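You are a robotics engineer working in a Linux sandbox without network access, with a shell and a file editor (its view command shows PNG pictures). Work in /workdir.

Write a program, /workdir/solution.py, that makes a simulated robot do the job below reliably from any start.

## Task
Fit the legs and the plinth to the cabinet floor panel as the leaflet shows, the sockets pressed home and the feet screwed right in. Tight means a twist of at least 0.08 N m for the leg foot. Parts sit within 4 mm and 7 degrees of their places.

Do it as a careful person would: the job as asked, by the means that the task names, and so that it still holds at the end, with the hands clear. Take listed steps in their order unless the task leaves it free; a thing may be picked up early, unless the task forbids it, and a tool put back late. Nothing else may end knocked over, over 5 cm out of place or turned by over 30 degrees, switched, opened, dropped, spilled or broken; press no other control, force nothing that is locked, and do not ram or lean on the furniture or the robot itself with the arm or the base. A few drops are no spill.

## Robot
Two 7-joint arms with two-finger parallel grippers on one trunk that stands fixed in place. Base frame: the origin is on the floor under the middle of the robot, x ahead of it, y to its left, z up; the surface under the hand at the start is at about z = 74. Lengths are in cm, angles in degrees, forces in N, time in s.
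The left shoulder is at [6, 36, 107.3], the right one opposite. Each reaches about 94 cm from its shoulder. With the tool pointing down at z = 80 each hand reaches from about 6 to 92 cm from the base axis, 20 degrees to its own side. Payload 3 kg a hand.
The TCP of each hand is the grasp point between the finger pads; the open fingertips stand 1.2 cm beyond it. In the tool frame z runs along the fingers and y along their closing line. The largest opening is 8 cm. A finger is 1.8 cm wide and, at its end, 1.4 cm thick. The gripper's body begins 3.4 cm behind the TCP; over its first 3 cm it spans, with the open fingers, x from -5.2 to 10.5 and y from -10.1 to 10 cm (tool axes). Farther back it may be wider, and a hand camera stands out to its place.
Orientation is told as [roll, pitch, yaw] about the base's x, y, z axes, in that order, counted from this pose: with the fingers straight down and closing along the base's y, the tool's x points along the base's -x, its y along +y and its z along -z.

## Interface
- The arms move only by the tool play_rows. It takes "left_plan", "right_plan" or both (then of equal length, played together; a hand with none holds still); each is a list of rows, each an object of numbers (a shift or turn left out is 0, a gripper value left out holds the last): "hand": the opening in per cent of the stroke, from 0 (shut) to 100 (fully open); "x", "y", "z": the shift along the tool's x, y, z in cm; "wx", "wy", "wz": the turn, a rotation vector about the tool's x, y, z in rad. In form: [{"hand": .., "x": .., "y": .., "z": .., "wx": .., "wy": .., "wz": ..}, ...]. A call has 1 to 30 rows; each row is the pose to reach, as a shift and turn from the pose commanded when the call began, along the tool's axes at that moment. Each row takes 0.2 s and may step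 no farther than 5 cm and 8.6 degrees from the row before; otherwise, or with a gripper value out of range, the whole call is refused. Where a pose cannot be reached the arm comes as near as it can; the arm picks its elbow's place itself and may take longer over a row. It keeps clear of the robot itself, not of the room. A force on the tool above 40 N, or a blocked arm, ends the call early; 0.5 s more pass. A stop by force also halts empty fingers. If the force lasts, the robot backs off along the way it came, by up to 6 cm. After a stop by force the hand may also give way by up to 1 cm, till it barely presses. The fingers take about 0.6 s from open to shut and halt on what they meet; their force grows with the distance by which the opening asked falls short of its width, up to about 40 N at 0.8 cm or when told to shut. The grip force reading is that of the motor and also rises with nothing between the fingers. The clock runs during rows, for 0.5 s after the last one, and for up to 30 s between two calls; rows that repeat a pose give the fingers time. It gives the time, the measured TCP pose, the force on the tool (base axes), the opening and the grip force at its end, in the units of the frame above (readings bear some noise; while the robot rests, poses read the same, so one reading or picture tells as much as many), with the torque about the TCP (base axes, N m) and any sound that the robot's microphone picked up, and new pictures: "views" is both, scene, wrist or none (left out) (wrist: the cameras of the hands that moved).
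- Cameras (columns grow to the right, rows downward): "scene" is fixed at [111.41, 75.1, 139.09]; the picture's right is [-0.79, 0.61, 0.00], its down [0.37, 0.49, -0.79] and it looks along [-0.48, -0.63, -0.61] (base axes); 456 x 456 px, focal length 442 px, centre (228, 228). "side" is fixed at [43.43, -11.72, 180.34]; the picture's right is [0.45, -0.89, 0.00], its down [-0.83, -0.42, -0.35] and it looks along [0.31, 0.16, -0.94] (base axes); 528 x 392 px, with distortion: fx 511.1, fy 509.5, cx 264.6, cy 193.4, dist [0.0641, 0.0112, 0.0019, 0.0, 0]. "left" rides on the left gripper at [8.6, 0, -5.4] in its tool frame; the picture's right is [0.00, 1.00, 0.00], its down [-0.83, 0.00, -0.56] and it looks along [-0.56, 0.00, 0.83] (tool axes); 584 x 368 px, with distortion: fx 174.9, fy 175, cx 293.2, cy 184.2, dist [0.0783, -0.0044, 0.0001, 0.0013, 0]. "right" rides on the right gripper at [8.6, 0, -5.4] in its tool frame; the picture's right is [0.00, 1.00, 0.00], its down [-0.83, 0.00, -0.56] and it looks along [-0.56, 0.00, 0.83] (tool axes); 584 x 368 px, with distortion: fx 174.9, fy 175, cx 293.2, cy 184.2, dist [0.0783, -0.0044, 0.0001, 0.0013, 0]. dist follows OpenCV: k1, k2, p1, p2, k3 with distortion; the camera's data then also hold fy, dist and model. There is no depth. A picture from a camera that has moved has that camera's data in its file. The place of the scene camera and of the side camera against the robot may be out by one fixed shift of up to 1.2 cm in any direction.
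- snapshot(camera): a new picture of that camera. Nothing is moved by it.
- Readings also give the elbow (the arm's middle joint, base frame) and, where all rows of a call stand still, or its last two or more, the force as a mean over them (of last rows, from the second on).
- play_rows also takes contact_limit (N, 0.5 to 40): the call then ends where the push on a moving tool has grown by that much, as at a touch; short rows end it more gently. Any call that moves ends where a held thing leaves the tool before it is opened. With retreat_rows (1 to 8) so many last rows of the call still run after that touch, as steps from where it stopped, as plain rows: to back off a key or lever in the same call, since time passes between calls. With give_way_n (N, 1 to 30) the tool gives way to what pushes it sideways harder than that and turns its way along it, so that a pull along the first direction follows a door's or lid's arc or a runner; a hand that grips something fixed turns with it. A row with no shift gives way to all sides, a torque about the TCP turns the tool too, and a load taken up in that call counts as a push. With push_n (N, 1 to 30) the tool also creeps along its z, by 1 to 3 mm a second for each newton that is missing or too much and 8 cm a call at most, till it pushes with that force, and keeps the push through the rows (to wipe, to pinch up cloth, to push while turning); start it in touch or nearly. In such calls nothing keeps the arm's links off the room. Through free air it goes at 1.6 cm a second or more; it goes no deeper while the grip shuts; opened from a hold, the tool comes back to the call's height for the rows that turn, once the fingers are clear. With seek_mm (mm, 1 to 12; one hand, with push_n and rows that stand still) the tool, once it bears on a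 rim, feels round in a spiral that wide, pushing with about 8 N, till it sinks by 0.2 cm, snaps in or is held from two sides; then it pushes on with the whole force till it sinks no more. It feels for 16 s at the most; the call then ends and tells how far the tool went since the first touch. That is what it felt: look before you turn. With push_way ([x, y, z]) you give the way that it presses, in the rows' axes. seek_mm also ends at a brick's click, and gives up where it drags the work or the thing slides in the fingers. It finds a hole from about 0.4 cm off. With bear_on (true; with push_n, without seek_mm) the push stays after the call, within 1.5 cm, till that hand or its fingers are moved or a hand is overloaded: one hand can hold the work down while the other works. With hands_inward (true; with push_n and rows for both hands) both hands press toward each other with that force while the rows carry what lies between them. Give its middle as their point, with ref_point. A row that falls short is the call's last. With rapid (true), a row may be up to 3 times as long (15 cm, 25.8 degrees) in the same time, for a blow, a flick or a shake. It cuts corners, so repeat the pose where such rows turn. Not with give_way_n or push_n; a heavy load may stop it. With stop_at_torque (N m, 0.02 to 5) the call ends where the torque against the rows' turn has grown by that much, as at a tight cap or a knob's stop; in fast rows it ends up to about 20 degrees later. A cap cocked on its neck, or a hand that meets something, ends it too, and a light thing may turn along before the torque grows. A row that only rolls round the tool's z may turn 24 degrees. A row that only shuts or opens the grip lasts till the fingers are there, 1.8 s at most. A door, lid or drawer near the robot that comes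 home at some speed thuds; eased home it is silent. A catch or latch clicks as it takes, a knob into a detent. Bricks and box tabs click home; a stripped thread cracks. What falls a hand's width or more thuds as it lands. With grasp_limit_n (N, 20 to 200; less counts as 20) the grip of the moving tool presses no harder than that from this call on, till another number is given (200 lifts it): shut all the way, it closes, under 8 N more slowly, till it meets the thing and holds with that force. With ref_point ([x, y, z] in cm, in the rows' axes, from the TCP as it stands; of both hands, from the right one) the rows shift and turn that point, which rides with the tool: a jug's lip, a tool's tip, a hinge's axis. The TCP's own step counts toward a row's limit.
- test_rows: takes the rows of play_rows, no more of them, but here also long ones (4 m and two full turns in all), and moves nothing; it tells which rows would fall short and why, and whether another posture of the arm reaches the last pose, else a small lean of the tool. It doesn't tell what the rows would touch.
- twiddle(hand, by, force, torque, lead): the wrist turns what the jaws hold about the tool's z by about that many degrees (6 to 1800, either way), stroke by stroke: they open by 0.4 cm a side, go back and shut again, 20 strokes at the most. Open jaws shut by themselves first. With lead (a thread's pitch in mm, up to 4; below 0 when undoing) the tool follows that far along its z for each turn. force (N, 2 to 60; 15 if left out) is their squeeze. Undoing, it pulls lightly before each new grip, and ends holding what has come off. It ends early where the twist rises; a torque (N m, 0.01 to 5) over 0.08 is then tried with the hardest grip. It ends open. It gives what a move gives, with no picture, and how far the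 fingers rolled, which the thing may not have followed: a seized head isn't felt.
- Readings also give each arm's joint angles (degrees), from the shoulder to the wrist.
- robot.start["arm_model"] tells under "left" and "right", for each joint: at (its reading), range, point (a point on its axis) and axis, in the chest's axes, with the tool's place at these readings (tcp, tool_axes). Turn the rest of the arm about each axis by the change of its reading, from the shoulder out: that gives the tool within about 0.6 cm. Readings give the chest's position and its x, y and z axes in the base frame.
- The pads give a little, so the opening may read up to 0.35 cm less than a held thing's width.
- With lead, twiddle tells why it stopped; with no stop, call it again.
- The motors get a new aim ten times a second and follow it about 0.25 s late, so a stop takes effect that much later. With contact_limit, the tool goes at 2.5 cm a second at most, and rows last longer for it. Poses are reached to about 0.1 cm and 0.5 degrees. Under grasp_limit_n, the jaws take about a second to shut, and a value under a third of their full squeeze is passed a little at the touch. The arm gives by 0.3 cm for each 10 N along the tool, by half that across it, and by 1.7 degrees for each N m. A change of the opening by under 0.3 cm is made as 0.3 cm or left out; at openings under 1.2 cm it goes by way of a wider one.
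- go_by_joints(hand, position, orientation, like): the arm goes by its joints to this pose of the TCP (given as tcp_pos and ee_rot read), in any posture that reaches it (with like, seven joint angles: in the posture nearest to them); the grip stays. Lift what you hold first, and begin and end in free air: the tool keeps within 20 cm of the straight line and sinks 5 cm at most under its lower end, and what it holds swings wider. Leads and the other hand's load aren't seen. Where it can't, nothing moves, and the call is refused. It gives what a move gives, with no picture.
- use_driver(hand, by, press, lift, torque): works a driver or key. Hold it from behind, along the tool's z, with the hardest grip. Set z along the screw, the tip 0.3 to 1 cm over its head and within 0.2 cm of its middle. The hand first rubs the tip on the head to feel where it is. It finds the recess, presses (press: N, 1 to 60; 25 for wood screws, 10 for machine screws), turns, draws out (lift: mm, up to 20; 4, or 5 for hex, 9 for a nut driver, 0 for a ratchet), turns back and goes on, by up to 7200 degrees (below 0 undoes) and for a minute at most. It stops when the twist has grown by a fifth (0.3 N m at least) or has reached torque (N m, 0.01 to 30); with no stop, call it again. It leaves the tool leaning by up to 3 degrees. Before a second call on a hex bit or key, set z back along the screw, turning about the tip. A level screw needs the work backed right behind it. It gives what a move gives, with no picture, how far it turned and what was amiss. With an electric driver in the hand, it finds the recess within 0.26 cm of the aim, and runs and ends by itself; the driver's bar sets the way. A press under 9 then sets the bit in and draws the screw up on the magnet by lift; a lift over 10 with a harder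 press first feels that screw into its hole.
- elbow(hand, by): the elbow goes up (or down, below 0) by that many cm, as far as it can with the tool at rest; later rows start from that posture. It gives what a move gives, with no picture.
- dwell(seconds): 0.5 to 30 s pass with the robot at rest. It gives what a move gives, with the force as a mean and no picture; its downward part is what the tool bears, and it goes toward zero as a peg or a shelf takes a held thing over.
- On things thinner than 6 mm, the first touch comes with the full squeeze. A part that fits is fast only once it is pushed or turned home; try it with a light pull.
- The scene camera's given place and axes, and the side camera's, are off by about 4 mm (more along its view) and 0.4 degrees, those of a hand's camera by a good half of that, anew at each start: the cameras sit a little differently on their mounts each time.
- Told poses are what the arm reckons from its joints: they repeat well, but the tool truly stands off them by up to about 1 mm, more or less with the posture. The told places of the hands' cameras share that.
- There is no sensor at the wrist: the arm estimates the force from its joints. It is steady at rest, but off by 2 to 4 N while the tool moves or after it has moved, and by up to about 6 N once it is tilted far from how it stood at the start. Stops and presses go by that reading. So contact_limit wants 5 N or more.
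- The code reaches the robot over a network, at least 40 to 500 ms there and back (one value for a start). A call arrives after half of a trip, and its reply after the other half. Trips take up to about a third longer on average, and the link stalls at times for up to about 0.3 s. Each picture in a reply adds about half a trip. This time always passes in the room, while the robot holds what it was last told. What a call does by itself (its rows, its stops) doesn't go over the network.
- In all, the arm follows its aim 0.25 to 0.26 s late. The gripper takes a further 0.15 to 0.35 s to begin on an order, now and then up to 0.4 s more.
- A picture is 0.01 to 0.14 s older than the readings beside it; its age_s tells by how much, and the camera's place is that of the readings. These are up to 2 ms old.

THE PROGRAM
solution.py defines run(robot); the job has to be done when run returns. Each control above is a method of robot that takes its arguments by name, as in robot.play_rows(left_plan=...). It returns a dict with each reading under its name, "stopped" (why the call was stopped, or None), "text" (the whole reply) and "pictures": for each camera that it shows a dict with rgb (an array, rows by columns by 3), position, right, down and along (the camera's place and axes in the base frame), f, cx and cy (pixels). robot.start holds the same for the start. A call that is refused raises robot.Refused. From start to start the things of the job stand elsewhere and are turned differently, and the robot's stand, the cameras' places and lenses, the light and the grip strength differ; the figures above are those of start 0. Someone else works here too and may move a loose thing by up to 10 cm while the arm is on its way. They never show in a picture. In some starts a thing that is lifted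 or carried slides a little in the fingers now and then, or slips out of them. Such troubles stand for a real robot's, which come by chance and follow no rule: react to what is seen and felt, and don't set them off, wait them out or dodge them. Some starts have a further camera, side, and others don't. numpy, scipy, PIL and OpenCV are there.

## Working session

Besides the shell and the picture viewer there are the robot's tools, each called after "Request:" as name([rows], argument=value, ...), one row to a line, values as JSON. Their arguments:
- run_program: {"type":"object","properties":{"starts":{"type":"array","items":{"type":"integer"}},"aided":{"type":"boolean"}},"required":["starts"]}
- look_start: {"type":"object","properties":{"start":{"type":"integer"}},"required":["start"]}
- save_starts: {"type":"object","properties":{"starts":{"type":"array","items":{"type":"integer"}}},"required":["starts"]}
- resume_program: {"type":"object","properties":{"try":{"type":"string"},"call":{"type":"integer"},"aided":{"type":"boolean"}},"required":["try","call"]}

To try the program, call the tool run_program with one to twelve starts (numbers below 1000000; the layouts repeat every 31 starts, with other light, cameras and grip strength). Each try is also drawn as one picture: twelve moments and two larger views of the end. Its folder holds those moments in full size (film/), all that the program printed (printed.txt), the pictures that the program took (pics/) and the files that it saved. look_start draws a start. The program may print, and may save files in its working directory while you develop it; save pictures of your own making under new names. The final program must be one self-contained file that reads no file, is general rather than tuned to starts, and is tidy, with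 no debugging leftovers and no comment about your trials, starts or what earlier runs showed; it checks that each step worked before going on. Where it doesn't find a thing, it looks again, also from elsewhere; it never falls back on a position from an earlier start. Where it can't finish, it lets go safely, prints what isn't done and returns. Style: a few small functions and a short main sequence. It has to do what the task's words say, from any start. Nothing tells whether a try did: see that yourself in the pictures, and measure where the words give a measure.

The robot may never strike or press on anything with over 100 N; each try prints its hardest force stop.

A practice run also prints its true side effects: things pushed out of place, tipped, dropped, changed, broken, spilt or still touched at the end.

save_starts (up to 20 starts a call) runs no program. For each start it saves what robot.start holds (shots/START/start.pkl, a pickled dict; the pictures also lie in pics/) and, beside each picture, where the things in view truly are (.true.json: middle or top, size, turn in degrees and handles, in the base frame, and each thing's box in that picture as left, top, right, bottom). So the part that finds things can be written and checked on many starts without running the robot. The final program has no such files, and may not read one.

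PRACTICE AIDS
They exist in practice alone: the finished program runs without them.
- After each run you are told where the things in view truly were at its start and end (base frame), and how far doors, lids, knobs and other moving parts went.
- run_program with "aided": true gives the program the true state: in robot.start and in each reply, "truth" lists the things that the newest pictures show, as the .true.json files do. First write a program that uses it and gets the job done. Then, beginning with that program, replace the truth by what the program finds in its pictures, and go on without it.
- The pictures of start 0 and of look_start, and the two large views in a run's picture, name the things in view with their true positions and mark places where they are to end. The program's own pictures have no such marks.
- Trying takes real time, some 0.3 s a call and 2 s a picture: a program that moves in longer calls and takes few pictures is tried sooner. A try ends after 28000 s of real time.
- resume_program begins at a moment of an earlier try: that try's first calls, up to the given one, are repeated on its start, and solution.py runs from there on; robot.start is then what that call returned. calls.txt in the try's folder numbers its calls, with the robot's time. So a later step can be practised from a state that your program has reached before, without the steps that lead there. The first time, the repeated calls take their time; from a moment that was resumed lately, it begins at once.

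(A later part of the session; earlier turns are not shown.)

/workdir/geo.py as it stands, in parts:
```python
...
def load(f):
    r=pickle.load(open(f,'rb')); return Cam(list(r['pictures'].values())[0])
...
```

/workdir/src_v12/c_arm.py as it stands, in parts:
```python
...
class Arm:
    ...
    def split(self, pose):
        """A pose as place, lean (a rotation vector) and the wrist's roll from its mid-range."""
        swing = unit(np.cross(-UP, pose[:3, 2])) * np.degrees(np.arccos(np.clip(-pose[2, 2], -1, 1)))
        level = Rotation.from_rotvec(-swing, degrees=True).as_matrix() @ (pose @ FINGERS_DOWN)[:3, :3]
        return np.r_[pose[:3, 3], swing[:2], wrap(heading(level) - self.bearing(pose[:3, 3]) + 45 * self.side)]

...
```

Request:
run_program(starts=[630,631,632,633,634,635])

```text
start 630: the program ran to its end; ended at 1756 s after 587 calls; force stops 1, the hardest at 40 N; side effects: none; picture: runs/067_start630/film.png
truly, at the start (base frame, cm): cabinet floor panel middle [72.6, 9.5, 74.9], turned -92.0 degrees; leg tube middle [81.4, -10.3, 80.2], turned -86.0 degrees; leg tube middle [81.9, -16.3, 80.2], turned -86.0 degrees; leg tube middle [82.3, -22.2, 80.2], turned -86.0 degrees; leg tube middle [82.7, -28.2, 80.2], turned -86.0 degrees; plinth clip middle [80.7, 39.7, 77.1], turned -89.0 degrees; plinth clip middle [80.8, 30.7, 77.1], turned -89.0 degrees; plinth middle [73.2, 46.8, 83.6], turned 1.0 degrees; leg socket middle [63.8, 39.6, 77.1], turned -89.0 degrees; leg foot middle [63.3, -15.6, 76.1], turned -86.0 degrees; leg socket middle [63.9, 30.6, 77.1], turned -89.0 degrees; leg foot middle [64.1, -34.6, 75.8], turned -9.0 degrees; leg socket middle [71.8, 39.7, 77.1], turned -89.0 degrees; leg foot middle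 [72.2, -14.9, 76.1], turned -86.0 degrees; leg socket middle [71.9, 30.7, 77.1], turned -89.0 degrees; leg foot middle [73.4, -34.7, 75.8], turned -12.0 degrees
truly, at the end (base frame, cm): cabinet floor panel middle [67.6, 9.7, 74.9], turned -90.0 degrees; leg tube middle [57.9, 0.9, 82.0], turned -30.0 degrees; leg tube middle [57.9, 18.5, 82.0], turned -92.0 degrees; leg tube middle [75.1, 0.9, 82.0], turned -32.0 degrees; leg tube middle [75.1, 18.5, 82.0], turned -32.0 degrees; plinth clip middle [76.0, 18.5, 79.1], turned -90.0 degrees; plinth clip middle [75.9, 0.9, 79.1], turned -90.0 degrees; plinth middle [79.5, 9.6, 83.0], turned -90.0 degrees; leg socket middle [75.1, 18.5, 76.6], turned -90.0 degrees; leg foot middle [75.1, 18.5, 87.4], turned -57.0 degrees; leg socket middle [57.9, 0.9, 76.6], turned -90.0 degrees; leg foot middle [57.9, 18.5, 87.4], turned 110.0 degrees; leg socket middle [75.1, 0.9, 76.6], turned 90.0 degrees; leg foot middle [75.1, 0.9, 87.4], turned -74.0 degrees; leg socket middle [57.9, 18.5, 76.6], turned -90.0 degrees; leg foot middle [57.9, 0.9, 87.4], turned -71.0 degrees
Trouble: the left hand did not get there: stopped in row 8 (left hand): the held thing left the tool.
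Trouble: a socket lay badly.
The legs and the plinth are fitted.

start 631: the program ran to its end; ended at 1257 s after 513 calls; force stops 0; side effects: none; picture: runs/067_start631/film.png
truly, at the start (base frame, cm): cabinet floor panel middle [73.4, 7.1, 74.9], turned -89.0 degrees; leg tube middle [84.7, -12.8, 80.2], turned -90.0 degrees; leg tube middle [84.7, -18.8, 80.2], turned -90.0 degrees; leg tube middle [84.6, -24.8, 80.2], turned -90.0 degrees; leg tube middle [84.6, -30.8, 80.2], turned -90.0 degrees; plinth clip middle [81.3, 38.8, 77.1], turned -90.0 degrees; plinth clip middle [81.2, 29.8, 77.1], turned -90.0 degrees; plinth middle [73.9, 46.0, 83.6], turned 0.0 degrees; leg socket middle [64.4, 38.9, 77.1], turned -90.0 degrees; leg foot middle [66.2, -16.6, 76.1], turned -90.0 degrees; leg socket middle [64.4, 29.9, 77.1], turned -90.0 degrees; leg foot middle [74.3, -34.6, 75.8], turned 35.0 degrees; leg socket middle [72.4, 38.9, 77.1], turned -90.0 degrees; leg foot middle [75.2, -16.7, 76.1], turned -90.0 degrees; leg socket middle [72.4, 29.9, 77.1], turned -90.0 degrees; leg foot middle [75.1, -26.7, 76.1], turned -90.0 degrees
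truly, at the end (base frame, cm): cabinet floor panel middle [67.7, 7.6, 74.9], turned -87.0 degrees; leg tube middle [58.4, -1.7, 82.0], turned -89.0 degrees; leg tube middle [57.5, 15.9, 82.0], turned -89.0 degrees; leg tube middle [75.6, -0.8, 82.0], turned -87.0 degrees; leg tube middle [74.7, 16.8, 82.0], turned -87.0 degrees; plinth clip middle [75.5, 16.8, 79.1], turned -87.0 degrees; plinth clip middle [76.4, -0.7, 79.1], turned -87.0 degrees; plinth middle [79.4, 8.2, 83.0], turned -87.0 degrees; leg socket middle [74.7, 16.8, 76.6], turned -87.0 degrees; leg foot middle [74.6, 16.8, 87.4], turned -67.0 degrees; leg socket middle [58.4, -1.7, 76.6], turned -87.0 degrees; leg foot middle [58.4, -1.7, 87.4], turned 167.0 degrees; leg socket middle [75.6, -0.8, 76.5], turned 93.0 degrees; leg foot middle [75.6, -0.8, 87.4], turned -72.0 degrees; leg socket middle [57.5, 15.9, 76.5], turned -87.0 degrees; leg foot middle [57.5, 15.9, 87.4], turned -87.0 degrees
The legs and the plinth are fitted.

start 632: the program ran to its end; ended at 1341 s after 497 calls; force stops 0; side effects: none; picture: runs/067_start632/film.png
truly, at the start (base frame, cm): cabinet floor panel middle [71.2, 7.4, 74.9], turned -94.0 degrees; leg tube middle [82.4, -11.9, 80.2], turned -90.0 degrees; leg tube middle [82.4, -17.9, 80.2], turned -90.0 degrees; leg tube middle [82.4, -23.9, 80.2], turned -90.0 degrees; leg tube middle [82.4, -29.9, 80.2], turned -90.0 degrees; plinth clip middle [76.4, 38.0, 77.1], turned -92.0 degrees; plinth clip middle [76.1, 29.0, 77.1], turned -92.0 degrees; plinth middle [69.3, 45.3, 83.6], turned -2.0 degrees; leg socket middle [59.5, 38.5, 77.1], turned -92.0 degrees; leg foot middle [63.9, -15.9, 76.1], turned -90.0 degrees;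 leg socket middle [59.3, 29.5, 77.1], turned -92.0 degrees; leg foot middle [64.6, -35.2, 75.8], turned -85.0 degrees; leg socket middle [67.5, 38.3, 77.1], turned -92.0 degrees; leg foot middle [72.9, -15.9, 76.1], turned -90.0 degrees; leg socket middle [67.3, 29.3, 77.1], turned -92.0 degrees; leg foot middle [72.9, -25.9, 76.1], turned -90.0 degrees
truly, at the end (base frame, cm): cabinet floor panel middle [65.6, 8.5, 74.9], turned -96.0 degrees; leg tube middle [55.0, 0.7, 82.0], turned -97.0 degrees; leg tube middle [73.9, 16.5, 82.0], turned -97.0 degrees; leg tube middle [72.2, -0.9, 82.0], turned -98.0 degrees; leg tube middle [56.8, 18.2, 82.0], turned -38.0 degrees; plinth clip middle [74.7, 16.4, 79.1], turned -96.0 degrees; plinth clip middle [73.0, -1.1, 79.1], turned -97.0 degrees; plinth middle [77.4, 7.2, 83.0], turned -96.0 degrees; leg socket middle [73.9, 16.5, 76.6], turned -96.0 degrees; leg foot middle [73.9, 16.5, 87.4], turned -67.0 degrees; leg socket middle [55.1, 0.7, 76.6], turned -96.0 degrees; leg foot middle [55.0, 0.7, 87.4], turned -86.0 degrees; leg socket middle [72.2, -0.9, 76.5], turned 84.0 degrees; leg foot middle [72.2, -1.0, 87.4], turned -81.0 degrees; leg socket middle [56.8, 18.2, 76.6], turned -96.0 degrees; leg foot middle [56.8, 18.2, 87.4], turned -54.0 degrees
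The legs and the plinth are fitted.

start 633: the program ran to its end; ended at 1469 s after 504 calls; force stops 0; side effects: none; picture: runs/067_start633/film.png
truly, at the start (base frame, cm): cabinet floor panel middle [74.0, 14.0, 74.9], turned -96.0 degrees; leg tube middle [82.3, -5.1, 80.2], turned -89.0 degrees; leg tube middle [82.4, -11.1, 80.2], turned -89.0 degrees; leg tube middle [82.6, -17.1, 80.2], turned -89.0 degrees; leg tube middle [82.7, -23.1, 80.2], turned -89.0 degrees; plinth clip middle [81.2, 46.6, 77.1], turned -100.0 degrees; plinth clip middle [79.7, 37.7, 77.1], turned -99.0 degrees; plinth middle [75.1, 54.8, 83.6], turned -10.0 degrees; leg socket middle [64.5, 49.4, 77.1], turned -100.0 degrees; leg foot middle [63.9, -9.5, 76.1], turned -89.0 degrees; leg socket middle [63.0, 40.5, 77.1], turned -100.0 degrees; leg foot middle [71.9, -34.2, 75.7], turned -91.0 degrees; leg socket middle [72.4, 48.0, 77.1], turned -100.0 degrees; leg foot middle [72.9, -9.3, 76.1], turned -89.0 degrees; leg socket middle [70.9, 39.2, 77.1], turned -100.0 degrees; leg foot middle [73.1, -19.3, 76.1], turned -89.0 degrees
truly, at the end (base frame, cm): cabinet floor panel middle [69.0, 14.6, 74.9], turned -96.0 degrees; leg tube middle [58.5, 6.8, 82.0], turned -37.0 degrees; leg tube middle [60.3, 24.3, 82.0], turned -98.0 degrees; leg tube middle [77.4, 22.5, 82.0], turned -96.0 degrees; leg tube middle [75.6, 5.0, 82.0], turned -98.0 degrees; plinth clip middle [78.4, 22.4, 79.1], turned -97.0 degrees; plinth clip middle [76.4, 5.0, 79.1], turned -95.0 degrees; plinth middle [80.9, 13.3, 83.0], turned -97.0 degrees; leg socket middle [77.4, 22.5, 76.5], turned -96.0 degrees; leg foot middle [77.5, 22.5, 87.4], turned -75.0 degrees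; leg socket middle [58.5, 6.8, 76.6], turned -96.0 degrees; leg foot middle [75.6, 5.0, 87.4], turned -69.0 degrees; leg socket middle [75.6, 5.0, 76.5], turned 84.0 degrees; leg foot middle [58.5, 6.8, 87.4], turned -77.0 degrees; leg socket middle [60.3, 24.3, 76.6], turned -96.0 degrees; leg foot middle [60.3, 24.3, 87.4], turned -54.0 degrees
The legs and the plinth are fitted.

start 634: the program ran to its end; ended at 1301 s after 494 calls; force stops 0; side effects: none; picture: runs/067_start634/film.png
truly, at the start (base frame, cm): cabinet floor panel middle [69.4, 8.0, 74.9], turned -93.0 degrees; leg tube middle [84.9, -11.5, 80.2], turned -91.0 degrees; leg tube middle [84.8, -17.5, 80.2], turned -91.0 degrees; leg tube middle [84.7, -23.5, 80.2], turned -91.0 degrees; leg tube middle [84.6, -29.5, 80.2], turned -91.0 degrees; plinth clip middle [82.6, 39.1, 77.1], turned -92.0 degrees; plinth clip middle [82.3, 30.1, 77.1], turned -92.0 degrees; plinth middle [75.4, 46.4, 83.6], turned -2.0 degrees; leg socket middle [65.7, 39.6, 77.1], turned -92.0 degrees; leg foot middle [66.3, -15.2, 76.1], turned -91.0 degrees; leg socket middle [65.5, 30.6, 77.1], turned -92.0 degrees; leg foot middle [66.2, -25.2, 76.1], turned -91.0 degrees; leg socket middle [73.7, 39.4, 77.1], turned -92.0 degrees; leg foot middle [75.3, -15.4, 76.1], turned -91.0 degrees; leg socket middle [73.5, 30.4, 77.1], turned -92.0 degrees; leg foot middle [75.6, -34.0, 75.8], turned -176.0 degrees
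truly, at the end (base frame, cm): cabinet floor panel middle [66.6, 8.8, 74.9], turned -96.0 degrees; leg tube middle [56.1, 0.9, 82.0], turned -98.0 degrees; leg tube middle [57.9, 18.5, 82.0], turned -97.0 degrees; leg tube middle [73.2, -0.8, 82.0], turned -156.0 degrees; leg tube middle [75.0, 16.8, 82.0], turned -96.0 degrees; plinth clip middle [75.8, 16.7, 79.1], turned -98.0 degrees; plinth clip middle [74.0, -0.9, 79.1], turned -96.0 degrees; plinth middle [78.3, 7.6, 83.0], turned -96.0 degrees; leg socket middle [75.0, 16.8, 76.6], turned -96.0 degrees; leg foot middle [75.0, 16.8, 87.4], turned -79.0 degrees; leg socket middle [56.1, 0.9, 76.6], turned -96.0 degrees; leg foot middle [57.9, 18.5, 87.4], turned -71.0 degrees; leg socket middle [73.2, -0.8, 76.6], turned -96.0 degrees; leg foot middle [73.2, -0.7, 87.4], turned -80.0 degrees; leg socket middle [57.9, 18.5, 76.6], turned -96.0 degrees; leg foot middle [56.1, 0.9, 87.4], turned 120.0 degrees
The legs and the plinth are fitted.

start 635: the program ran to its end; ended at 1501 s after 532 calls; force stops 0; side effects: none; picture: runs/067_start635/film.png
truly, at the start (base frame, cm): cabinet floor panel middle [74.0, 8.0, 74.9], turned -90.0 degrees; leg tube middle [83.0, -11.5, 80.2], turned -90.0 degrees; leg tube middle [83.0, -17.5, 80.2], turned -90.0 degrees; leg tube middle [83.0, -23.5, 80.2], turned -90.0 degrees; leg tube middle [83.0, -29.5, 80.2], turned -90.0 degrees; plinth clip middle [80.6, 38.0, 77.1], turned -88.0 degrees; plinth clip middle [80.9, 29.0, 77.1], turned -88.0 degrees; plinth middle [73.0, 44.9, 83.6], turned 2.0 degrees; leg socket middle [63.7, 37.5, 77.1], turned -88.0 degrees; leg foot middle [64.5, -15.5, 76.1], turned -90.0 degrees; leg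 socket middle [64.0, 28.5, 77.1], turned -88.0 degrees; leg foot middle [69.3, -34.1, 75.8], turned 131.0 degrees; leg socket middle [71.7, 37.8, 77.1], turned -88.0 degrees; leg foot middle [73.5, -15.5, 76.1], turned -90.0 degrees; leg socket middle [72.0, 28.8, 77.1], turned -88.0 degrees; leg foot middle [73.5, -25.5, 76.1], turned -90.0 degrees
truly, at the end (base frame, cm): cabinet floor panel middle [67.6, 8.6, 74.9], turned -89.0 degrees; leg tube middle [57.9, -0.3, 82.0], turned -89.0 degrees; leg tube middle [57.8, 17.3, 82.0], turned -92.0 degrees; leg tube middle [75.0, 17.4, 82.0], turned -90.0 degrees; leg tube middle [75.1, -0.1, 82.0], turned -91.0 degrees; plinth clip middle [75.9, 17.4, 79.1], turned -91.0 degrees; plinth clip middle [75.9, -0.1, 79.1], turned -90.0 degrees; plinth middle [79.4, 8.6, 83.0], turned -90.0 degrees; leg socket middle [75.0, 17.5, 76.6], turned -89.0 degrees; leg foot middle [75.0, 17.4, 87.4], turned -58.0 degrees; leg socket middle [58.0, -0.3, 76.6], turned -89.0 degrees; leg foot middle [57.8, -0.4, 87.4], turned 65.0 degrees; leg socket middle [75.2, -0.1, 76.5], turned 91.0 degrees; leg foot middle [75.1, -0.1, 87.4], turned -76.0 degrees; leg socket middle [57.8, 17.3, 76.6], turned -89.0 degrees; leg foot middle [57.8, 17.3, 87.4], turned -59.0 degrees
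Trouble: a clip does not sit in its place.
The legs and the plinth are fitted.
```

```bash
cd /workdir; cmp solution.py clean_067.py
```

```text
(no output)
```

Request:
run_program(starts=[636,637,638,639,640,641])

```text
start 636: the program ran to its end; ended at 1438 s after 564 calls; force stops 0; side effects: none; picture: runs/068_start636/film.png
truly, at the start (base frame, cm): cabinet floor panel middle [74.0, 13.0, 74.9], turned -90.0 degrees; leg tube middle [83.2, -5.9, 80.2], turned -89.0 degrees; leg tube middle [83.3, -11.9, 80.2], turned -89.0 degrees; leg tube middle [83.4, -17.9, 80.2], turned -89.0 degrees; leg tube middle [83.6, -23.8, 80.2], turned -89.0 degrees; plinth clip middle [81.1, 42.2, 77.1], turned -96.0 degrees; plinth clip middle [80.1, 33.3, 77.1], turned -96.0 degrees; plinth middle [74.5, 50.1, 83.6], turned -6.0 degrees; leg socket middle [64.3, 44.1, 77.1], turned -96.0 degrees; leg foot middle [64.8, -10.3, 76.1], turned -89.0 degrees; leg socket middle [63.3, 35.2, 77.1], turned -96.0 degrees; leg foot middle [63.7, -29.8, 75.8], turned 170.0 degrees; leg socket middle [72.3, 43.2, 77.1], turned -96.0 degrees; leg foot middle [73.8, -10.1, 76.1], turned -89.0 degrees; leg socket middle [71.3, 34.3, 77.1], turned -96.0 degrees; leg foot middle [74.0, -20.1, 76.1], turned -89.0 degrees
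truly, at the end (base frame, cm): cabinet floor panel middle [69.4, 13.9, 74.9], turned -92.0 degrees; leg tube middle [59.4, 5.4, 82.0], turned -34.0 degrees; leg tube middle [60.0, 23.0, 82.0], turned -94.0 degrees; leg tube middle [76.6, 4.8, 82.0], turned -94.0 degrees; leg tube middle [77.2, 22.4, 82.0], turned -94.0 degrees; plinth clip middle [78.0, 22.4, 79.1], turned -92.0 degrees; plinth clip middle [77.4, 4.8, 79.1], turned -92.0 degrees; plinth middle [81.1, 13.4, 83.0], turned -92.0 degrees; leg socket middle [77.2, 22.4, 76.6], turned -92.0 degrees; leg foot middle [77.2, 22.4, 87.4], turned -63.0 degrees; leg socket middle [59.4, 5.4, 76.5], turned -92.0 degrees; leg foot middle [59.4, 5.4, 87.4], turned 104.0 degrees; leg socket middle [76.6, 4.8, 76.6], turned 88.0 degrees; leg foot middle [76.6, 4.8, 87.4], turned -70.0 degrees; leg socket middle [60.0, 23.0, 76.5], turned -92.0 degrees; leg foot middle [60.0, 23.0, 87.4], turned -50.0 degrees
Trouble: the left hand did not get there: stopped in row 5 (left hand): the held thing left the tool.
The legs and the plinth are fitted.

start 637: the program ran to its end; ended at 1498 s after 572 calls; force stops 0; side effects: none; picture: runs/068_start637/film.png
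truly, at the start (base frame, cm): cabinet floor panel middle [71.2, 8.1, 74.9], turned -88.0 degrees; leg tube middle [85.6, -13.1, 80.2], turned -94.0 degrees; leg tube middle [85.2, -19.0, 80.2], turned -94.0 degrees; leg tube middle [84.8, -25.0, 80.2], turned -94.0 degrees; leg tube middle [84.4, -31.0, 80.2], turned -94.0 degrees; plinth clip middle [81.8, 40.3, 77.1], turned -82.0 degrees; plinth clip middle [83.0, 31.4, 77.1], turned -82.0 degrees; plinth middle [73.5, 46.3, 83.6], turned 8.0 degrees; leg socket middle [65.1, 38.0, 77.1], turned -82.0 degrees; leg foot middle [66.8, -15.9, 76.1], turned -94.0 degrees; leg socket middle [66.3, 29.1, 77.1], turned -82.0 degrees; leg foot middle [64.8, -33.7, 75.8], turned 8.0 degrees; leg socket middle [73.0, 39.1, 77.1], turned -82.0 degrees; leg foot middle [75.8, -16.4, 76.1], turned -94.0 degrees; leg socket middle [74.2, 30.2, 77.1], turned -82.0 degrees; leg foot middle [75.2, -26.4, 76.1], turned -94.0 degrees
truly, at the end (base frame, cm): cabinet floor panel middle [67.6, 8.4, 74.9], turned -87.0 degrees; leg tube middle [58.4, -0.9, 82.0], turned -89.0 degrees; leg tube middle [57.4, 16.7, 82.0], turned -89.0 degrees; leg tube middle [75.5, 0.0, 82.0], turned -87.0 degrees; leg tube middle [74.6, 17.6, 82.0], turned -87.0 degrees; plinth clip middle [75.4, 17.6, 79.1], turned -87.0 degrees; plinth clip middle [76.3, 0.1, 79.1], turned -87.0 degrees; plinth middle [79.3, 9.1, 83.1], turned -87.0 degrees; leg socket middle [58.3, -0.9, 76.6], turned 93.0 degrees; leg foot middle [74.6, 17.6, 87.4], turned -60.0 degrees; leg socket middle [57.4, 16.7, 76.6], turned -87.0 degrees; leg foot middle [58.4, -0.9, 87.4], turned -52.0 degrees; leg socket middle [74.6, 17.6, 76.6], turned 93.0 degrees; leg foot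 middle [75.5, 0.0, 87.4], turned -78.0 degrees; leg socket middle [75.5, 0.0, 76.5], turned -87.0 degrees; leg foot middle [57.5, 16.7, 87.4], turned -58.0 degrees
Trouble: the left hand did not get there: stopped in row 4 (left hand): the held thing left the tool.
The legs and the plinth are fitted.

start 638: the program ran to its end; ended at 1455 s after 546 calls; force stops 0; side effects: none; picture: runs/068_start638/film.png
truly, at the start (base frame, cm): cabinet floor panel middle [71.3, 7.1, 74.9], turned -87.0 degrees; leg tube middle [81.9, -11.7, 80.2], turned -89.0 degrees; leg tube middle [82.1, -17.7, 80.2], turned -89.0 degrees; leg tube middle [82.2, -23.7, 80.2], turned -89.0 degrees; leg tube middle [82.3, -29.7, 80.2], turned -89.0 degrees; plinth clip middle [84.3, 40.9, 77.1], turned -89.0 degrees; plinth clip middle [84.6, 31.9, 77.1], turned -88.0 degrees; plinth middle [76.8, 47.8, 83.6], turned 2.0 degrees; leg socket middle [67.4, 40.5, 77.1], turned -88.0 degrees; leg foot middle [63.5, -16.0, 76.1], turned -89.0 degrees; leg socket middle [67.7, 31.5, 77.1], turned -88.0 degrees; leg foot middle [69.5, -33.8, 75.8], turned 18.0 degrees; leg socket middle [75.4, 40.7, 77.1], turned -88.0 degrees; leg foot middle [72.5, -15.9, 76.1], turned -89.0 degrees; leg socket middle [75.7, 31.7, 77.1], turned -88.0 degrees; leg foot middle [72.7, -25.9, 76.1], turned -89.0 degrees
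truly, at the end (base frame, cm): cabinet floor panel middle [67.4, 8.3, 74.9], turned -88.0 degrees; leg tube middle [58.0, -0.9, 82.0], turned -91.0 degrees; leg tube middle [57.5, 16.7, 82.0], turned -90.0 degrees; leg tube middle [74.6, 17.3, 82.0], turned -90.0 degrees; leg tube middle [75.2, -0.3, 82.0], turned -90.0 degrees; plinth clip middle [75.5, 17.3, 79.1], turned -87.0 degrees; plinth clip middle [76.1, -0.2, 79.1], turned -88.0 degrees; plinth middle [79.2, 8.7, 83.0], turned -88.0 degrees; leg socket middle [74.7, 17.3, 76.5], turned -88.0 degrees; leg foot middle [74.6, 17.3, 87.4], turned -56.0 degrees; leg socket middle [58.0, -0.9, 76.6], turned -88.0 degrees; leg foot middle [58.0, -0.9, 87.4], turned 42.0 degrees; leg socket middle [75.2, -0.3, 76.6], turned 92.0 degrees; leg foot middle [75.2, -0.3, 87.4], turned -74.0 degrees; leg socket middle [57.5, 16.7, 76.5], turned -88.0 degrees; leg foot middle [57.5, 16.7, 87.4], turned -60.0 degrees
Trouble: the left hand did not get there: stopped in row 5 (left hand): the held thing left the tool.
The legs and the plinth are fitted.

start 639: the program ran to its end; ended at 3418 s after 1397 calls; force stops 0; side effects: none; picture: runs/068_start639/film.png
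truly, at the start (base frame, cm): cabinet floor panel middle [74.0, 9.2, 74.9], turned -101.0 degrees; leg tube middle [83.2, -11.3, 80.2], turned -86.0 degrees; leg tube middle [83.6, -17.3, 80.2], turned -86.0 degrees; leg tube middle [84.1, -23.2, 80.2], turned -86.0 degrees; leg tube middle [84.5, -29.2, 80.2], turned -86.0 degrees; plinth clip middle [82.2, 42.1, 77.1], turned -100.0 degrees; plinth clip middle [80.7, 33.2, 77.1], turned -100.0 degrees; plinth middle [76.2, 50.4, 83.6], turned -10.0 degrees; leg socket middle [65.6, 45.0, 77.1], turned -100.0 degrees; leg foot middle [65.0, -16.6, 76.1], turned -86.0 degrees; leg socket middle [64.1, 36.2, 77.1], turned -100.0 degrees; leg foot middle [65.8, -26.6, 76.1], turned -86.0 degrees; leg socket middle [73.5, 43.6, 77.1], turned -100.0 degrees; leg foot middle [74.0, -16.0, 76.1], turned -86.0 degrees; leg socket middle [72.0, 34.8, 77.1], turned -100.0 degrees; leg foot middle [74.6, -35.7, 75.8], turned -138.0 degrees
truly, at the end (base frame, cm): cabinet floor panel middle [67.4, 9.5, 74.9], turned -104.0 degrees; leg tube middle [60.1, 20.3, 82.0], turned -104.0 degrees; leg tube middle [55.9, 3.2, 82.0], turned -44.0 degrees; leg tube middle [72.6, -0.9, 82.0], turned -104.0 degrees; leg tube middle [80.4, 3.5, 77.5], turned 94.0 degrees; plinth clip middle [80.5, 17.4, 77.9], turned -71.0 degrees; plinth clip middle [73.5, -1.1, 79.1], turned -103.0 degrees; plinth middle [75.2, 44.5, 83.6], turned -10.0 degrees; leg socket middle [76.8, 16.2, 76.6], turned -104.0 degrees; leg foot middle [75.1, 3.6, 78.3], turned 81.0 degrees; leg socket middle [55.9, 3.2, 76.5], turned -104.0 degrees; leg foot middle [60.1, 20.3, 87.4], turned -56.0 degrees; leg socket middle [72.6, -0.9, 76.6], turned 76.0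 degrees; leg foot middle [72.6, -0.9, 87.4], turned -101.0 degrees; leg socket middle [60.1, 20.3, 76.5], turned -104.0 degrees; leg foot middle [55.9, 3.2, 87.4], turned -5.0 degrees
Trouble: a plinth did not go into its place.
Trouble: the hand met something on its way down to a tube.
Trouble: the hand met something on its way down to a tube.
Trouble: the hand met something on its way down to a tube.
Trouble: the hand met something on its way down to a tube.
Trouble: the hand met something on its way down to a tube.
Trouble: the hand met something on its way down to a tube.
Trouble: the hand met something on its way down to a tube.
Trouble: the hand met something on its way down to a tube.
Trouble: the hand met something on its way down to a tube.
Trouble: the hand met something on its way down to a tube.
Not done: 2 x tube, 2 x clip, 1 x foot, 1 x plinth.

start 640: the program ran to its end; ended at 1561 s after 563 calls; force stops 0; side effects: none; picture: runs/068_start640/film.png
truly, at the start (base frame, cm): cabinet floor panel middle [72.5, 10.4, 74.9], turned -84.0 degrees; leg tube middle [83.2, -11.4, 80.2], turned -89.0 degrees; leg tube middle [83.4, -17.4, 80.2], turned -89.0 degrees; leg tube middle [83.5, -23.4, 80.2], turned -89.0 degrees; leg tube middle [83.6, -29.4, 80.2], turned -89.0 degrees; plinth clip middle [81.9, 43.0, 77.1], turned -87.0 degrees; plinth clip middle [82.4, 34.0, 77.1], turned -87.0 degrees; plinth middle [74.2, 49.7, 83.6], turned 3.0 degrees; leg socket middle [65.1, 42.2, 77.1], turned -87.0 degrees; leg foot middle [64.8, -15.8, 76.1], turned -89.0 degrees; leg socket middle [65.5, 33.2, 77.1], turned -87.0 degrees; leg foot middle [75.2, -34.3, 75.8], turned -155.0 degrees; leg socket middle [73.1, 42.6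, 77.1], turned -87.0 degrees; leg foot middle [73.8, -15.6, 76.1], turned -89.0 degrees; leg socket middle [73.5, 33.6, 77.1], turned -87.0 degrees; leg foot middle [74.0, -25.6, 76.1], turned -89.0 degrees
truly, at the end (base frame, cm): cabinet floor panel middle [68.4, 11.4, 74.9], turned -83.0 degrees; leg tube middle [59.8, 1.4, 82.0], turned -85.0 degrees; leg tube middle [57.7, 18.9, 82.0], turned -145.0 degrees; leg tube middle [74.8, 20.9, 82.0], turned -84.0 degrees; leg tube middle [76.9, 3.5, 82.0], turned -85.0 degrees; plinth clip middle [75.6, 21.1, 79.1], turned -81.0 degrees; plinth clip middle [77.7, 3.7, 79.1], turned -82.0 degrees; plinth middle [80.1, 12.9, 83.0], turned -83.0 degrees; leg socket middle [76.9, 3.5, 76.6], turned 97.0 degrees; leg foot middle [74.8, 20.9, 87.4], turned -66.0 degrees; leg socket middle [59.8, 1.4, 76.6], turned -83.0 degrees; leg foot middle [59.8, 1.4, 87.4], turned 146.0 degrees; leg socket middle [74.8, 21.0, 76.6], turned 97.0 degrees; leg foot middle [76.9, 3.5, 87.4], turned -86.0 degrees; leg socket middle [57.7, 18.9, 76.6], turned -83.0 degrees; leg foot middle [57.7, 18.9, 87.4], turned -84.0 degrees
Trouble: the left hand did not get there: stopped in row 5 (left hand): the held thing left the tool.
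The legs and the plinth are fitted.

start 641: the program ran to its end; ended at 1249 s after 486 calls; force stops 0; side effects: none; picture: runs/068_start641/film.png
truly, at the start (base frame, cm): cabinet floor panel middle [72.4, 9.3, 74.9], turned -95.0 degrees; leg tube middle [80.5, -11.9, 80.2], turned -81.0 degrees; leg tube middle [81.5, -17.8, 80.2], turned -81.0 degrees; leg tube middle [82.4, -23.7, 80.2], turned -81.0 degrees; leg tube middle [83.4, -29.7, 80.2], turned -81.0 degrees; plinth clip middle [82.5, 42.2, 77.1], turned -92.0 degrees; plinth clip middle [82.2, 33.2, 77.1], turned -92.0 degrees; plinth middle [75.4, 49.6, 83.6], turned -2.0 degrees; leg socket middle [65.6, 42.8, 77.1], turned -92.0 degrees; leg foot middle [62.9, -18.8, 76.1], turned -81.0 degrees; leg socket middle [65.3, 33.8, 77.1], turned -92.0 degrees; leg foot middle [64.5, -28.6, 76.1], turned -81.0 degrees; leg socket middle [73.6, 42.6, 77.1], turned -92.0 degrees; leg foot middle [71.8, -17.3, 76.1], turned -81.0 degrees; leg socket middle [73.3, 33.6, 77.1], turned -92.0 degrees; leg foot middle [73.3, -27.2, 76.1], turned -81.0 degrees
truly, at the end (base frame, cm): cabinet floor panel middle [67.2, 9.9, 74.9], turned -96.0 degrees; leg tube middle [75.6, 17.9, 82.0], turned -97.0 degrees; leg tube middle [58.5, 19.6, 82.0], turned -98.0 degrees; leg tube middle [56.7, 2.1, 82.0], turned -38.0 degrees; leg tube middle [73.8, 0.4, 82.0], turned -38.0 degrees; plinth clip middle [76.4, 17.8, 79.1], turned -96.0 degrees; plinth clip middle [74.6, 0.3, 79.1], turned -97.0 degrees; plinth middle [79.0, 8.5, 83.0], turned -96.0 degrees; leg socket middle [75.6, 17.9, 76.6], turned -96.0 degrees; leg foot middle [75.6, 17.9, 87.4], turned -57.0 degrees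; leg socket middle [56.7, 2.1, 76.6], turned -96.0 degrees; leg foot middle [56.7, 2.1, 87.4], turned -43.0 degrees; leg socket middle [73.8, 0.4, 76.6], turned 84.0 degrees; leg foot middle [73.8, 0.4, 87.4], turned -75.0 degrees; leg socket middle [58.5, 19.6, 76.5], turned -96.0 degrees; leg foot middle [58.5, 19.6, 87.4], turned -58.0 degrees
The legs and the plinth are fitted.
```

```bash
cd /workdir && cmp solution.py clean_067.py; awk '{printf "%s%s", substr($4,1,1), (NR%100==0?"\n":"")}' runs/068_start639/calls.txt | head -8; grep -n twiddle runs/068_start639/calls.txt; sed -n '455,520p' runs/068_start639/calls.txt | tr '\n' ';'
```

```text
pgpspspspspsppgpspspspsppgpspspspsppgpspspspsppgppspspppppspppppppspspspppppppspspspspppppspppppppps
pspspppppsppppppppspspsppppppsppppppppspgpspspspppppspspppppppppspgpspppppspspppppppppspgpspspsppppp
spspppppppppspspspspppppspsppppppppppppppppppspspspspppppspspppppppppspgppspspppppsppppppsppspsppppp
sppppppspgpspspspsppgppspspspspspspppppsppppppppspgpspspppppsppppppppsppspspppppspppppppppspppspsppp
pppsppppppppspgpsppttppspsppttppspgpsppttppspsppttppspspspgpspsppppppspsppppppspsppppppspspppppppppp
pppgpspspsppspspspspsppgpspspspsppgppsppsppspspppsppspsppspppspppppgpspspsppspspspspsppgpspspspsppgp
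psppsppsppspppspppppgpspspsppspspspspsppgpspspspspppsppsppsppsppgpspspspsppgpspspspsppgpspspspsppgps
pspspsppgppspppppgpspspsppspspspspsppgpspspspsppgppsppsppsppsppspspspsppgpspspspsppgpspspspsppgpspsp
420:420 774.9 s twiddle
421:421 823.5 s twiddle
429:429 896.8 s twiddle
430:430 946.4 s twiddle
440:440 1028.3 s twiddle
441:441 1078.5 s twiddle
449:449 1154.5 s twiddle
450:450 1203.3 s twiddle
455 1208.9 s snapshot;456 1212.1 s play_rows;457 1212.2 s snapshot;458 1216.3 s play_rows;459 1217.6 s go_by_joints;460 1221.4 s play_rows;461 1221.5 s snapshot;462 1225.3 s play_rows;463 1225.5 s snapshot;464 1226.6 s play_rows;465 1229.2 s play_rows;466 1230.6 s play_rows;467 1232.2 s play_rows;468 1236.2 s play_rows;469 1237.1 s play_rows;470 1237.2 s snapshot;471 1239.7 s play_rows;472 1239.8 s snapshot;473 1240.8 s play_rows;474 1242.8 s play_rows;475 1244.3 s play_rows;476 1245.6 s play_rows;477 1247.0 s play_rows;478 1249.4 s play_rows;479 1249.5 s snapshot;480 1251.6 s play_rows;481 1251.8 s snapshot;482 1252.7 s play_rows;483 1254.5 s play_rows;484 1256.6 s play_rows;485 1257.9 s play_rows;486 1259.5 s play_rows;487 1261.8 s play_rows;488 1261.9 s snapshot;489 1264.4 s play_rows;490 1264.5 s snapshot;491 1265.5 s play_rows;492 1267.5 s play_rows;493 1268.8 s play_rows;494 1270.0 s play_rows;495 1271.2 s play_rows;496 1272.8 s play_rows;497 1276.7 s play_rows;498 1279.1 s play_rows;499 1283.0 s play_rows;500 1284.2 s play_rows;501 1285.7 s play_rows;502 1287.3 s play_rows;503 1290.5 s play_rows;504 1292.2 s go_by_joints;505 1295.7 s play_rows;506 1295.8 s snapshot;507 1299.0 s play_rows;508 1299.1 s snapshot;509 1303.0 s play_rows;510 1303.1 s snapshot;511 1308.1 s play_rows;512 1311.6 s play_rows;513 1311.7 s snapshot;514 1314.3 s play_rows;515 1314.5 s snapshot;516 1317.2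 s play_rows;517 1317.3 s snapshot;518 1320.0 s play_rows;519 1320.1 s snapshot;520 1324.0 s play_rows;
```

View /workdir/runs/068_start639/film.png

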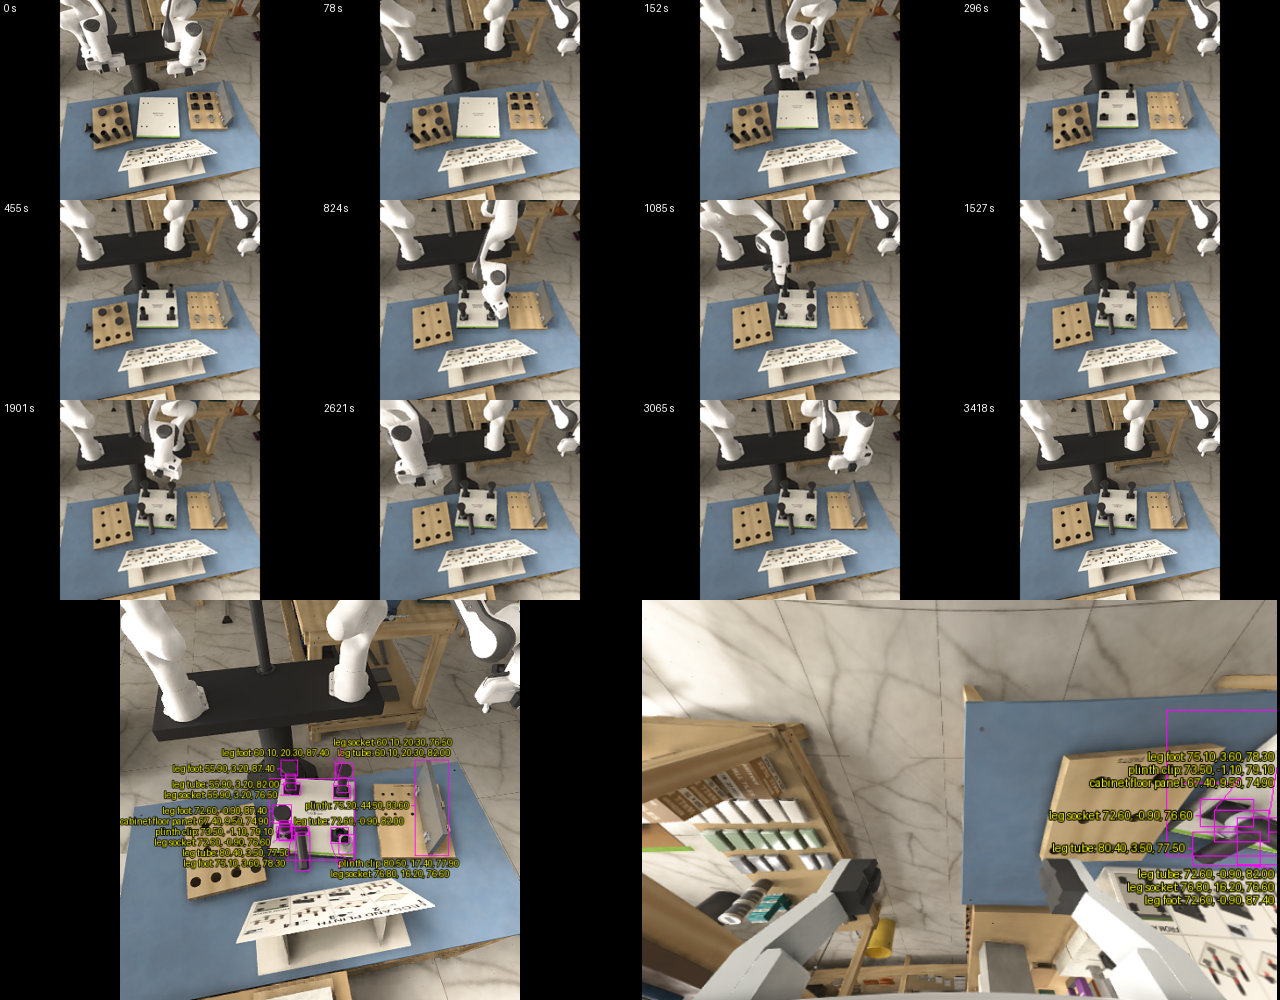

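```bash
cd /workdir && sed -n '412,458p' runs/068_start639/calls.txt | tr '\n' ';'; echo; python3 - <<'EOF'
import glob,json
from PIL import Image, ImageDraw
calls=[l.split() for l in open('runs/068_start639/calls.txt')]
snaps=[(int(c[0]),c[1]) for c in calls if c[3]=='snapshot']
fs=[f for f in sorted(glob.glob('runs/068_start639/pics/*.png'),key=lambda f:int(f.split('/')[-1].split('_')[0])) if not f.split('/')[-1].startswith('000')]
print(len(snaps),len(fs))
sel=[(s,f) for s,f in zip(snaps,fs) if 412<=s[0]<=458]
W=Image.new('RGB',(438*3,276*((len(sel)+2)//3)))
for i,(s,f) in enumerate(sel):
    im=Image.open(f).convert('RGB').resize((438,276)); ImageDraw.Draw(im).text((4,4),f'{s} {f.split("/")[-1]}',fill=(255,255,0)); W.paste(im,(438*(i%3),276*(i//3)))
    print(s,f.split('/')[-1],json.load(open(f[:-3]+'json'))['position'])
W.save('o.png')
EOF
```

```text
412 695.1 s play_rows;413 695.2 s snapshot;414 700.0 s play_rows;415 702.0 s go_by_joints;416 705.6 s play_rows;417 705.8 s snapshot;418 706.9 s play_rows;419 709.7 s play_rows;420 774.9 s twiddle;421 823.5 s twiddle;422 825.0 s play_rows;423 826.6 s play_rows;424 826.7 s snapshot;425 828.6 s play_rows;426 828.7 s snapshot;427 829.8 s play_rows;428 832.6 s play_rows;429 896.8 s twiddle;430 946.4 s twiddle;431 947.6 s play_rows;432 949.2 s play_rows;433 949.3 s snapshot;434 953.7 s play_rows;435 955.1 s go_by_joints;436 959.8 s play_rows;437 960.0 s snapshot;438 961.1 s play_rows;439 963.9 s play_rows;440 1028.3 s twiddle;441 1078.5 s twiddle;442 1079.9 s play_rows;443 1081.5 s play_rows;444 1081.6 s snapshot;445 1085.0 s play_rows;446 1085.1 s snapshot;447 1086.3 s play_rows;448 1089.1 s play_rows;449 1154.5 s twiddle;450 1203.3 s twiddle;451 1204.5 s play_rows;452 1206.1 s play_rows;453 1206.2 s snapshot;454 1208.8 s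 play_rows;455 1208.9 s snapshot;456 1212.1 s play_rows;457 1212.2 s snapshot;458 1216.3 s play_rows;
417 417
(413, '695.2') 460_right.png [48.18, -3.19, 96.78]
(417, '705.8') 465_left.png [71.3, 23.97, 101.56]
(424, '826.7') 474_left.png [73.81, 25.3, 99.35]
(426, '828.7') 476_left.png [70.42, 7.87, 101.66]
(433, '949.3') 485_left.png [66.15, 4.07, 99.47]
(437, '960.0') 489_right.png [60.11, 11.54, 101.78]
(444, '1081.6') 497_right.png [66.01, 14.05, 99.09]
(446, '1085.1') 500_right.png [54.13, -5.65, 101.75]
(453, '1206.2') 508_right.png [51.08, -4.32, 99.3]
(455, '1208.9') 510_right.png [56.84, 7.36, 109.32]
(457, '1212.2') 512_right.png [67.23, -5.0, 109.29]
```

View /workdir/o.png

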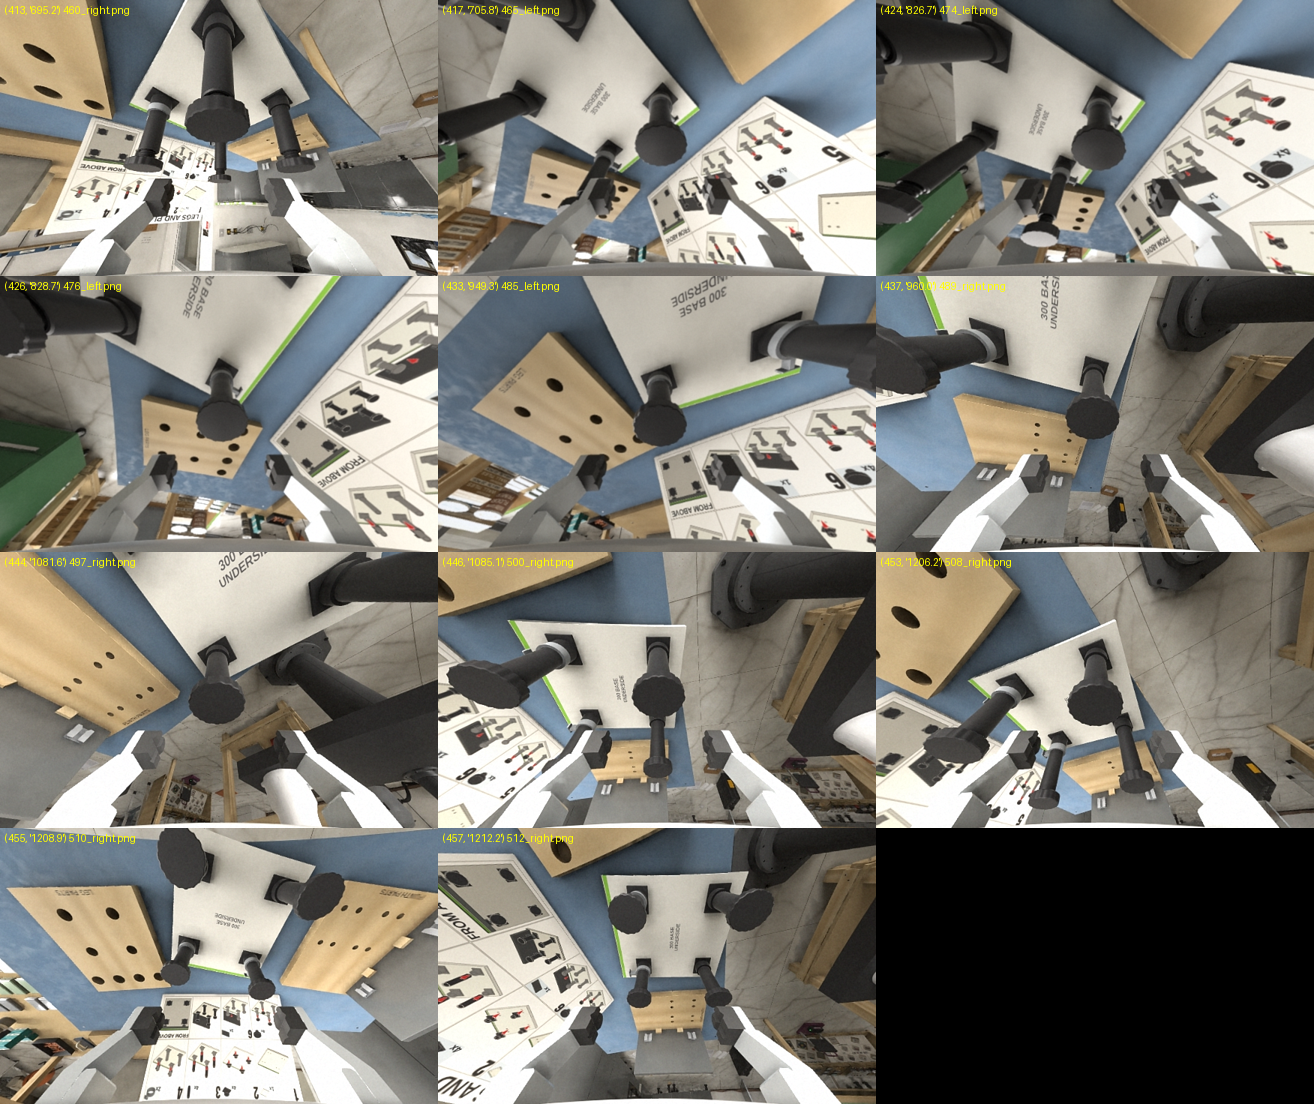

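```bash
cd /workdir && python3 - <<'EOF'
import glob,json
from PIL import Image, ImageDraw
calls=[l.split() for l in open('runs/068_start639/calls.txt')]
snaps=[(int(c[0]),c[1]) for c in calls if c[3]=='snapshot']
fs=[f for f in sorted(glob.glob('runs/068_start639/pics/*.png'),key=lambda f:int(f.split('/')[-1].split('_')[0])) if not f.split('/')[-1].startswith('000')]
sel=[(s,f) for s,f in zip(snaps,fs) if 459<=s[0]<=508]
W=Image.new('RGB',(584*2,368*((len(sel)+1)//2)))
for i,(s,f) in enumerate(sel):
    im=Image.open(f).convert('RGB'); ImageDraw.Draw(im).text((4,4),f'{s} {f.split("/")[-1]}',fill=(255,255,0)); W.paste(im,(584*(i%2),368*(i//2)))
    print(s,f.split('/')[-1],json.load(open(f[:-3]+'json'))['position'])
W.save('o.png')
EOF
```

```text
(461, '1221.5') 517_left.png [67.18, 52.73, 112.93]
(463, '1225.5') 519_left.png [67.33, 52.34, 99.1]
(470, '1237.2') 526_left.png [81.26, 15.46, 108.73]
(472, '1239.8') 528_left.png [81.1, 15.55, 100.22]
(479, '1249.5') 535_left.png [80.93, 15.63, 108.53]
(481, '1251.8') 537_left.png [81.19, 15.56, 100.3]
(488, '1261.9') 544_left.png [81.01, 15.65, 108.51]
(490, '1264.5') 546_left.png [81.16, 15.63, 99.8]
(506, '1295.8') 563_left.png [56.42, 11.62, 109.1]
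(508, '1299.1') 565_left.png [66.89, 24.17, 109.14]
```

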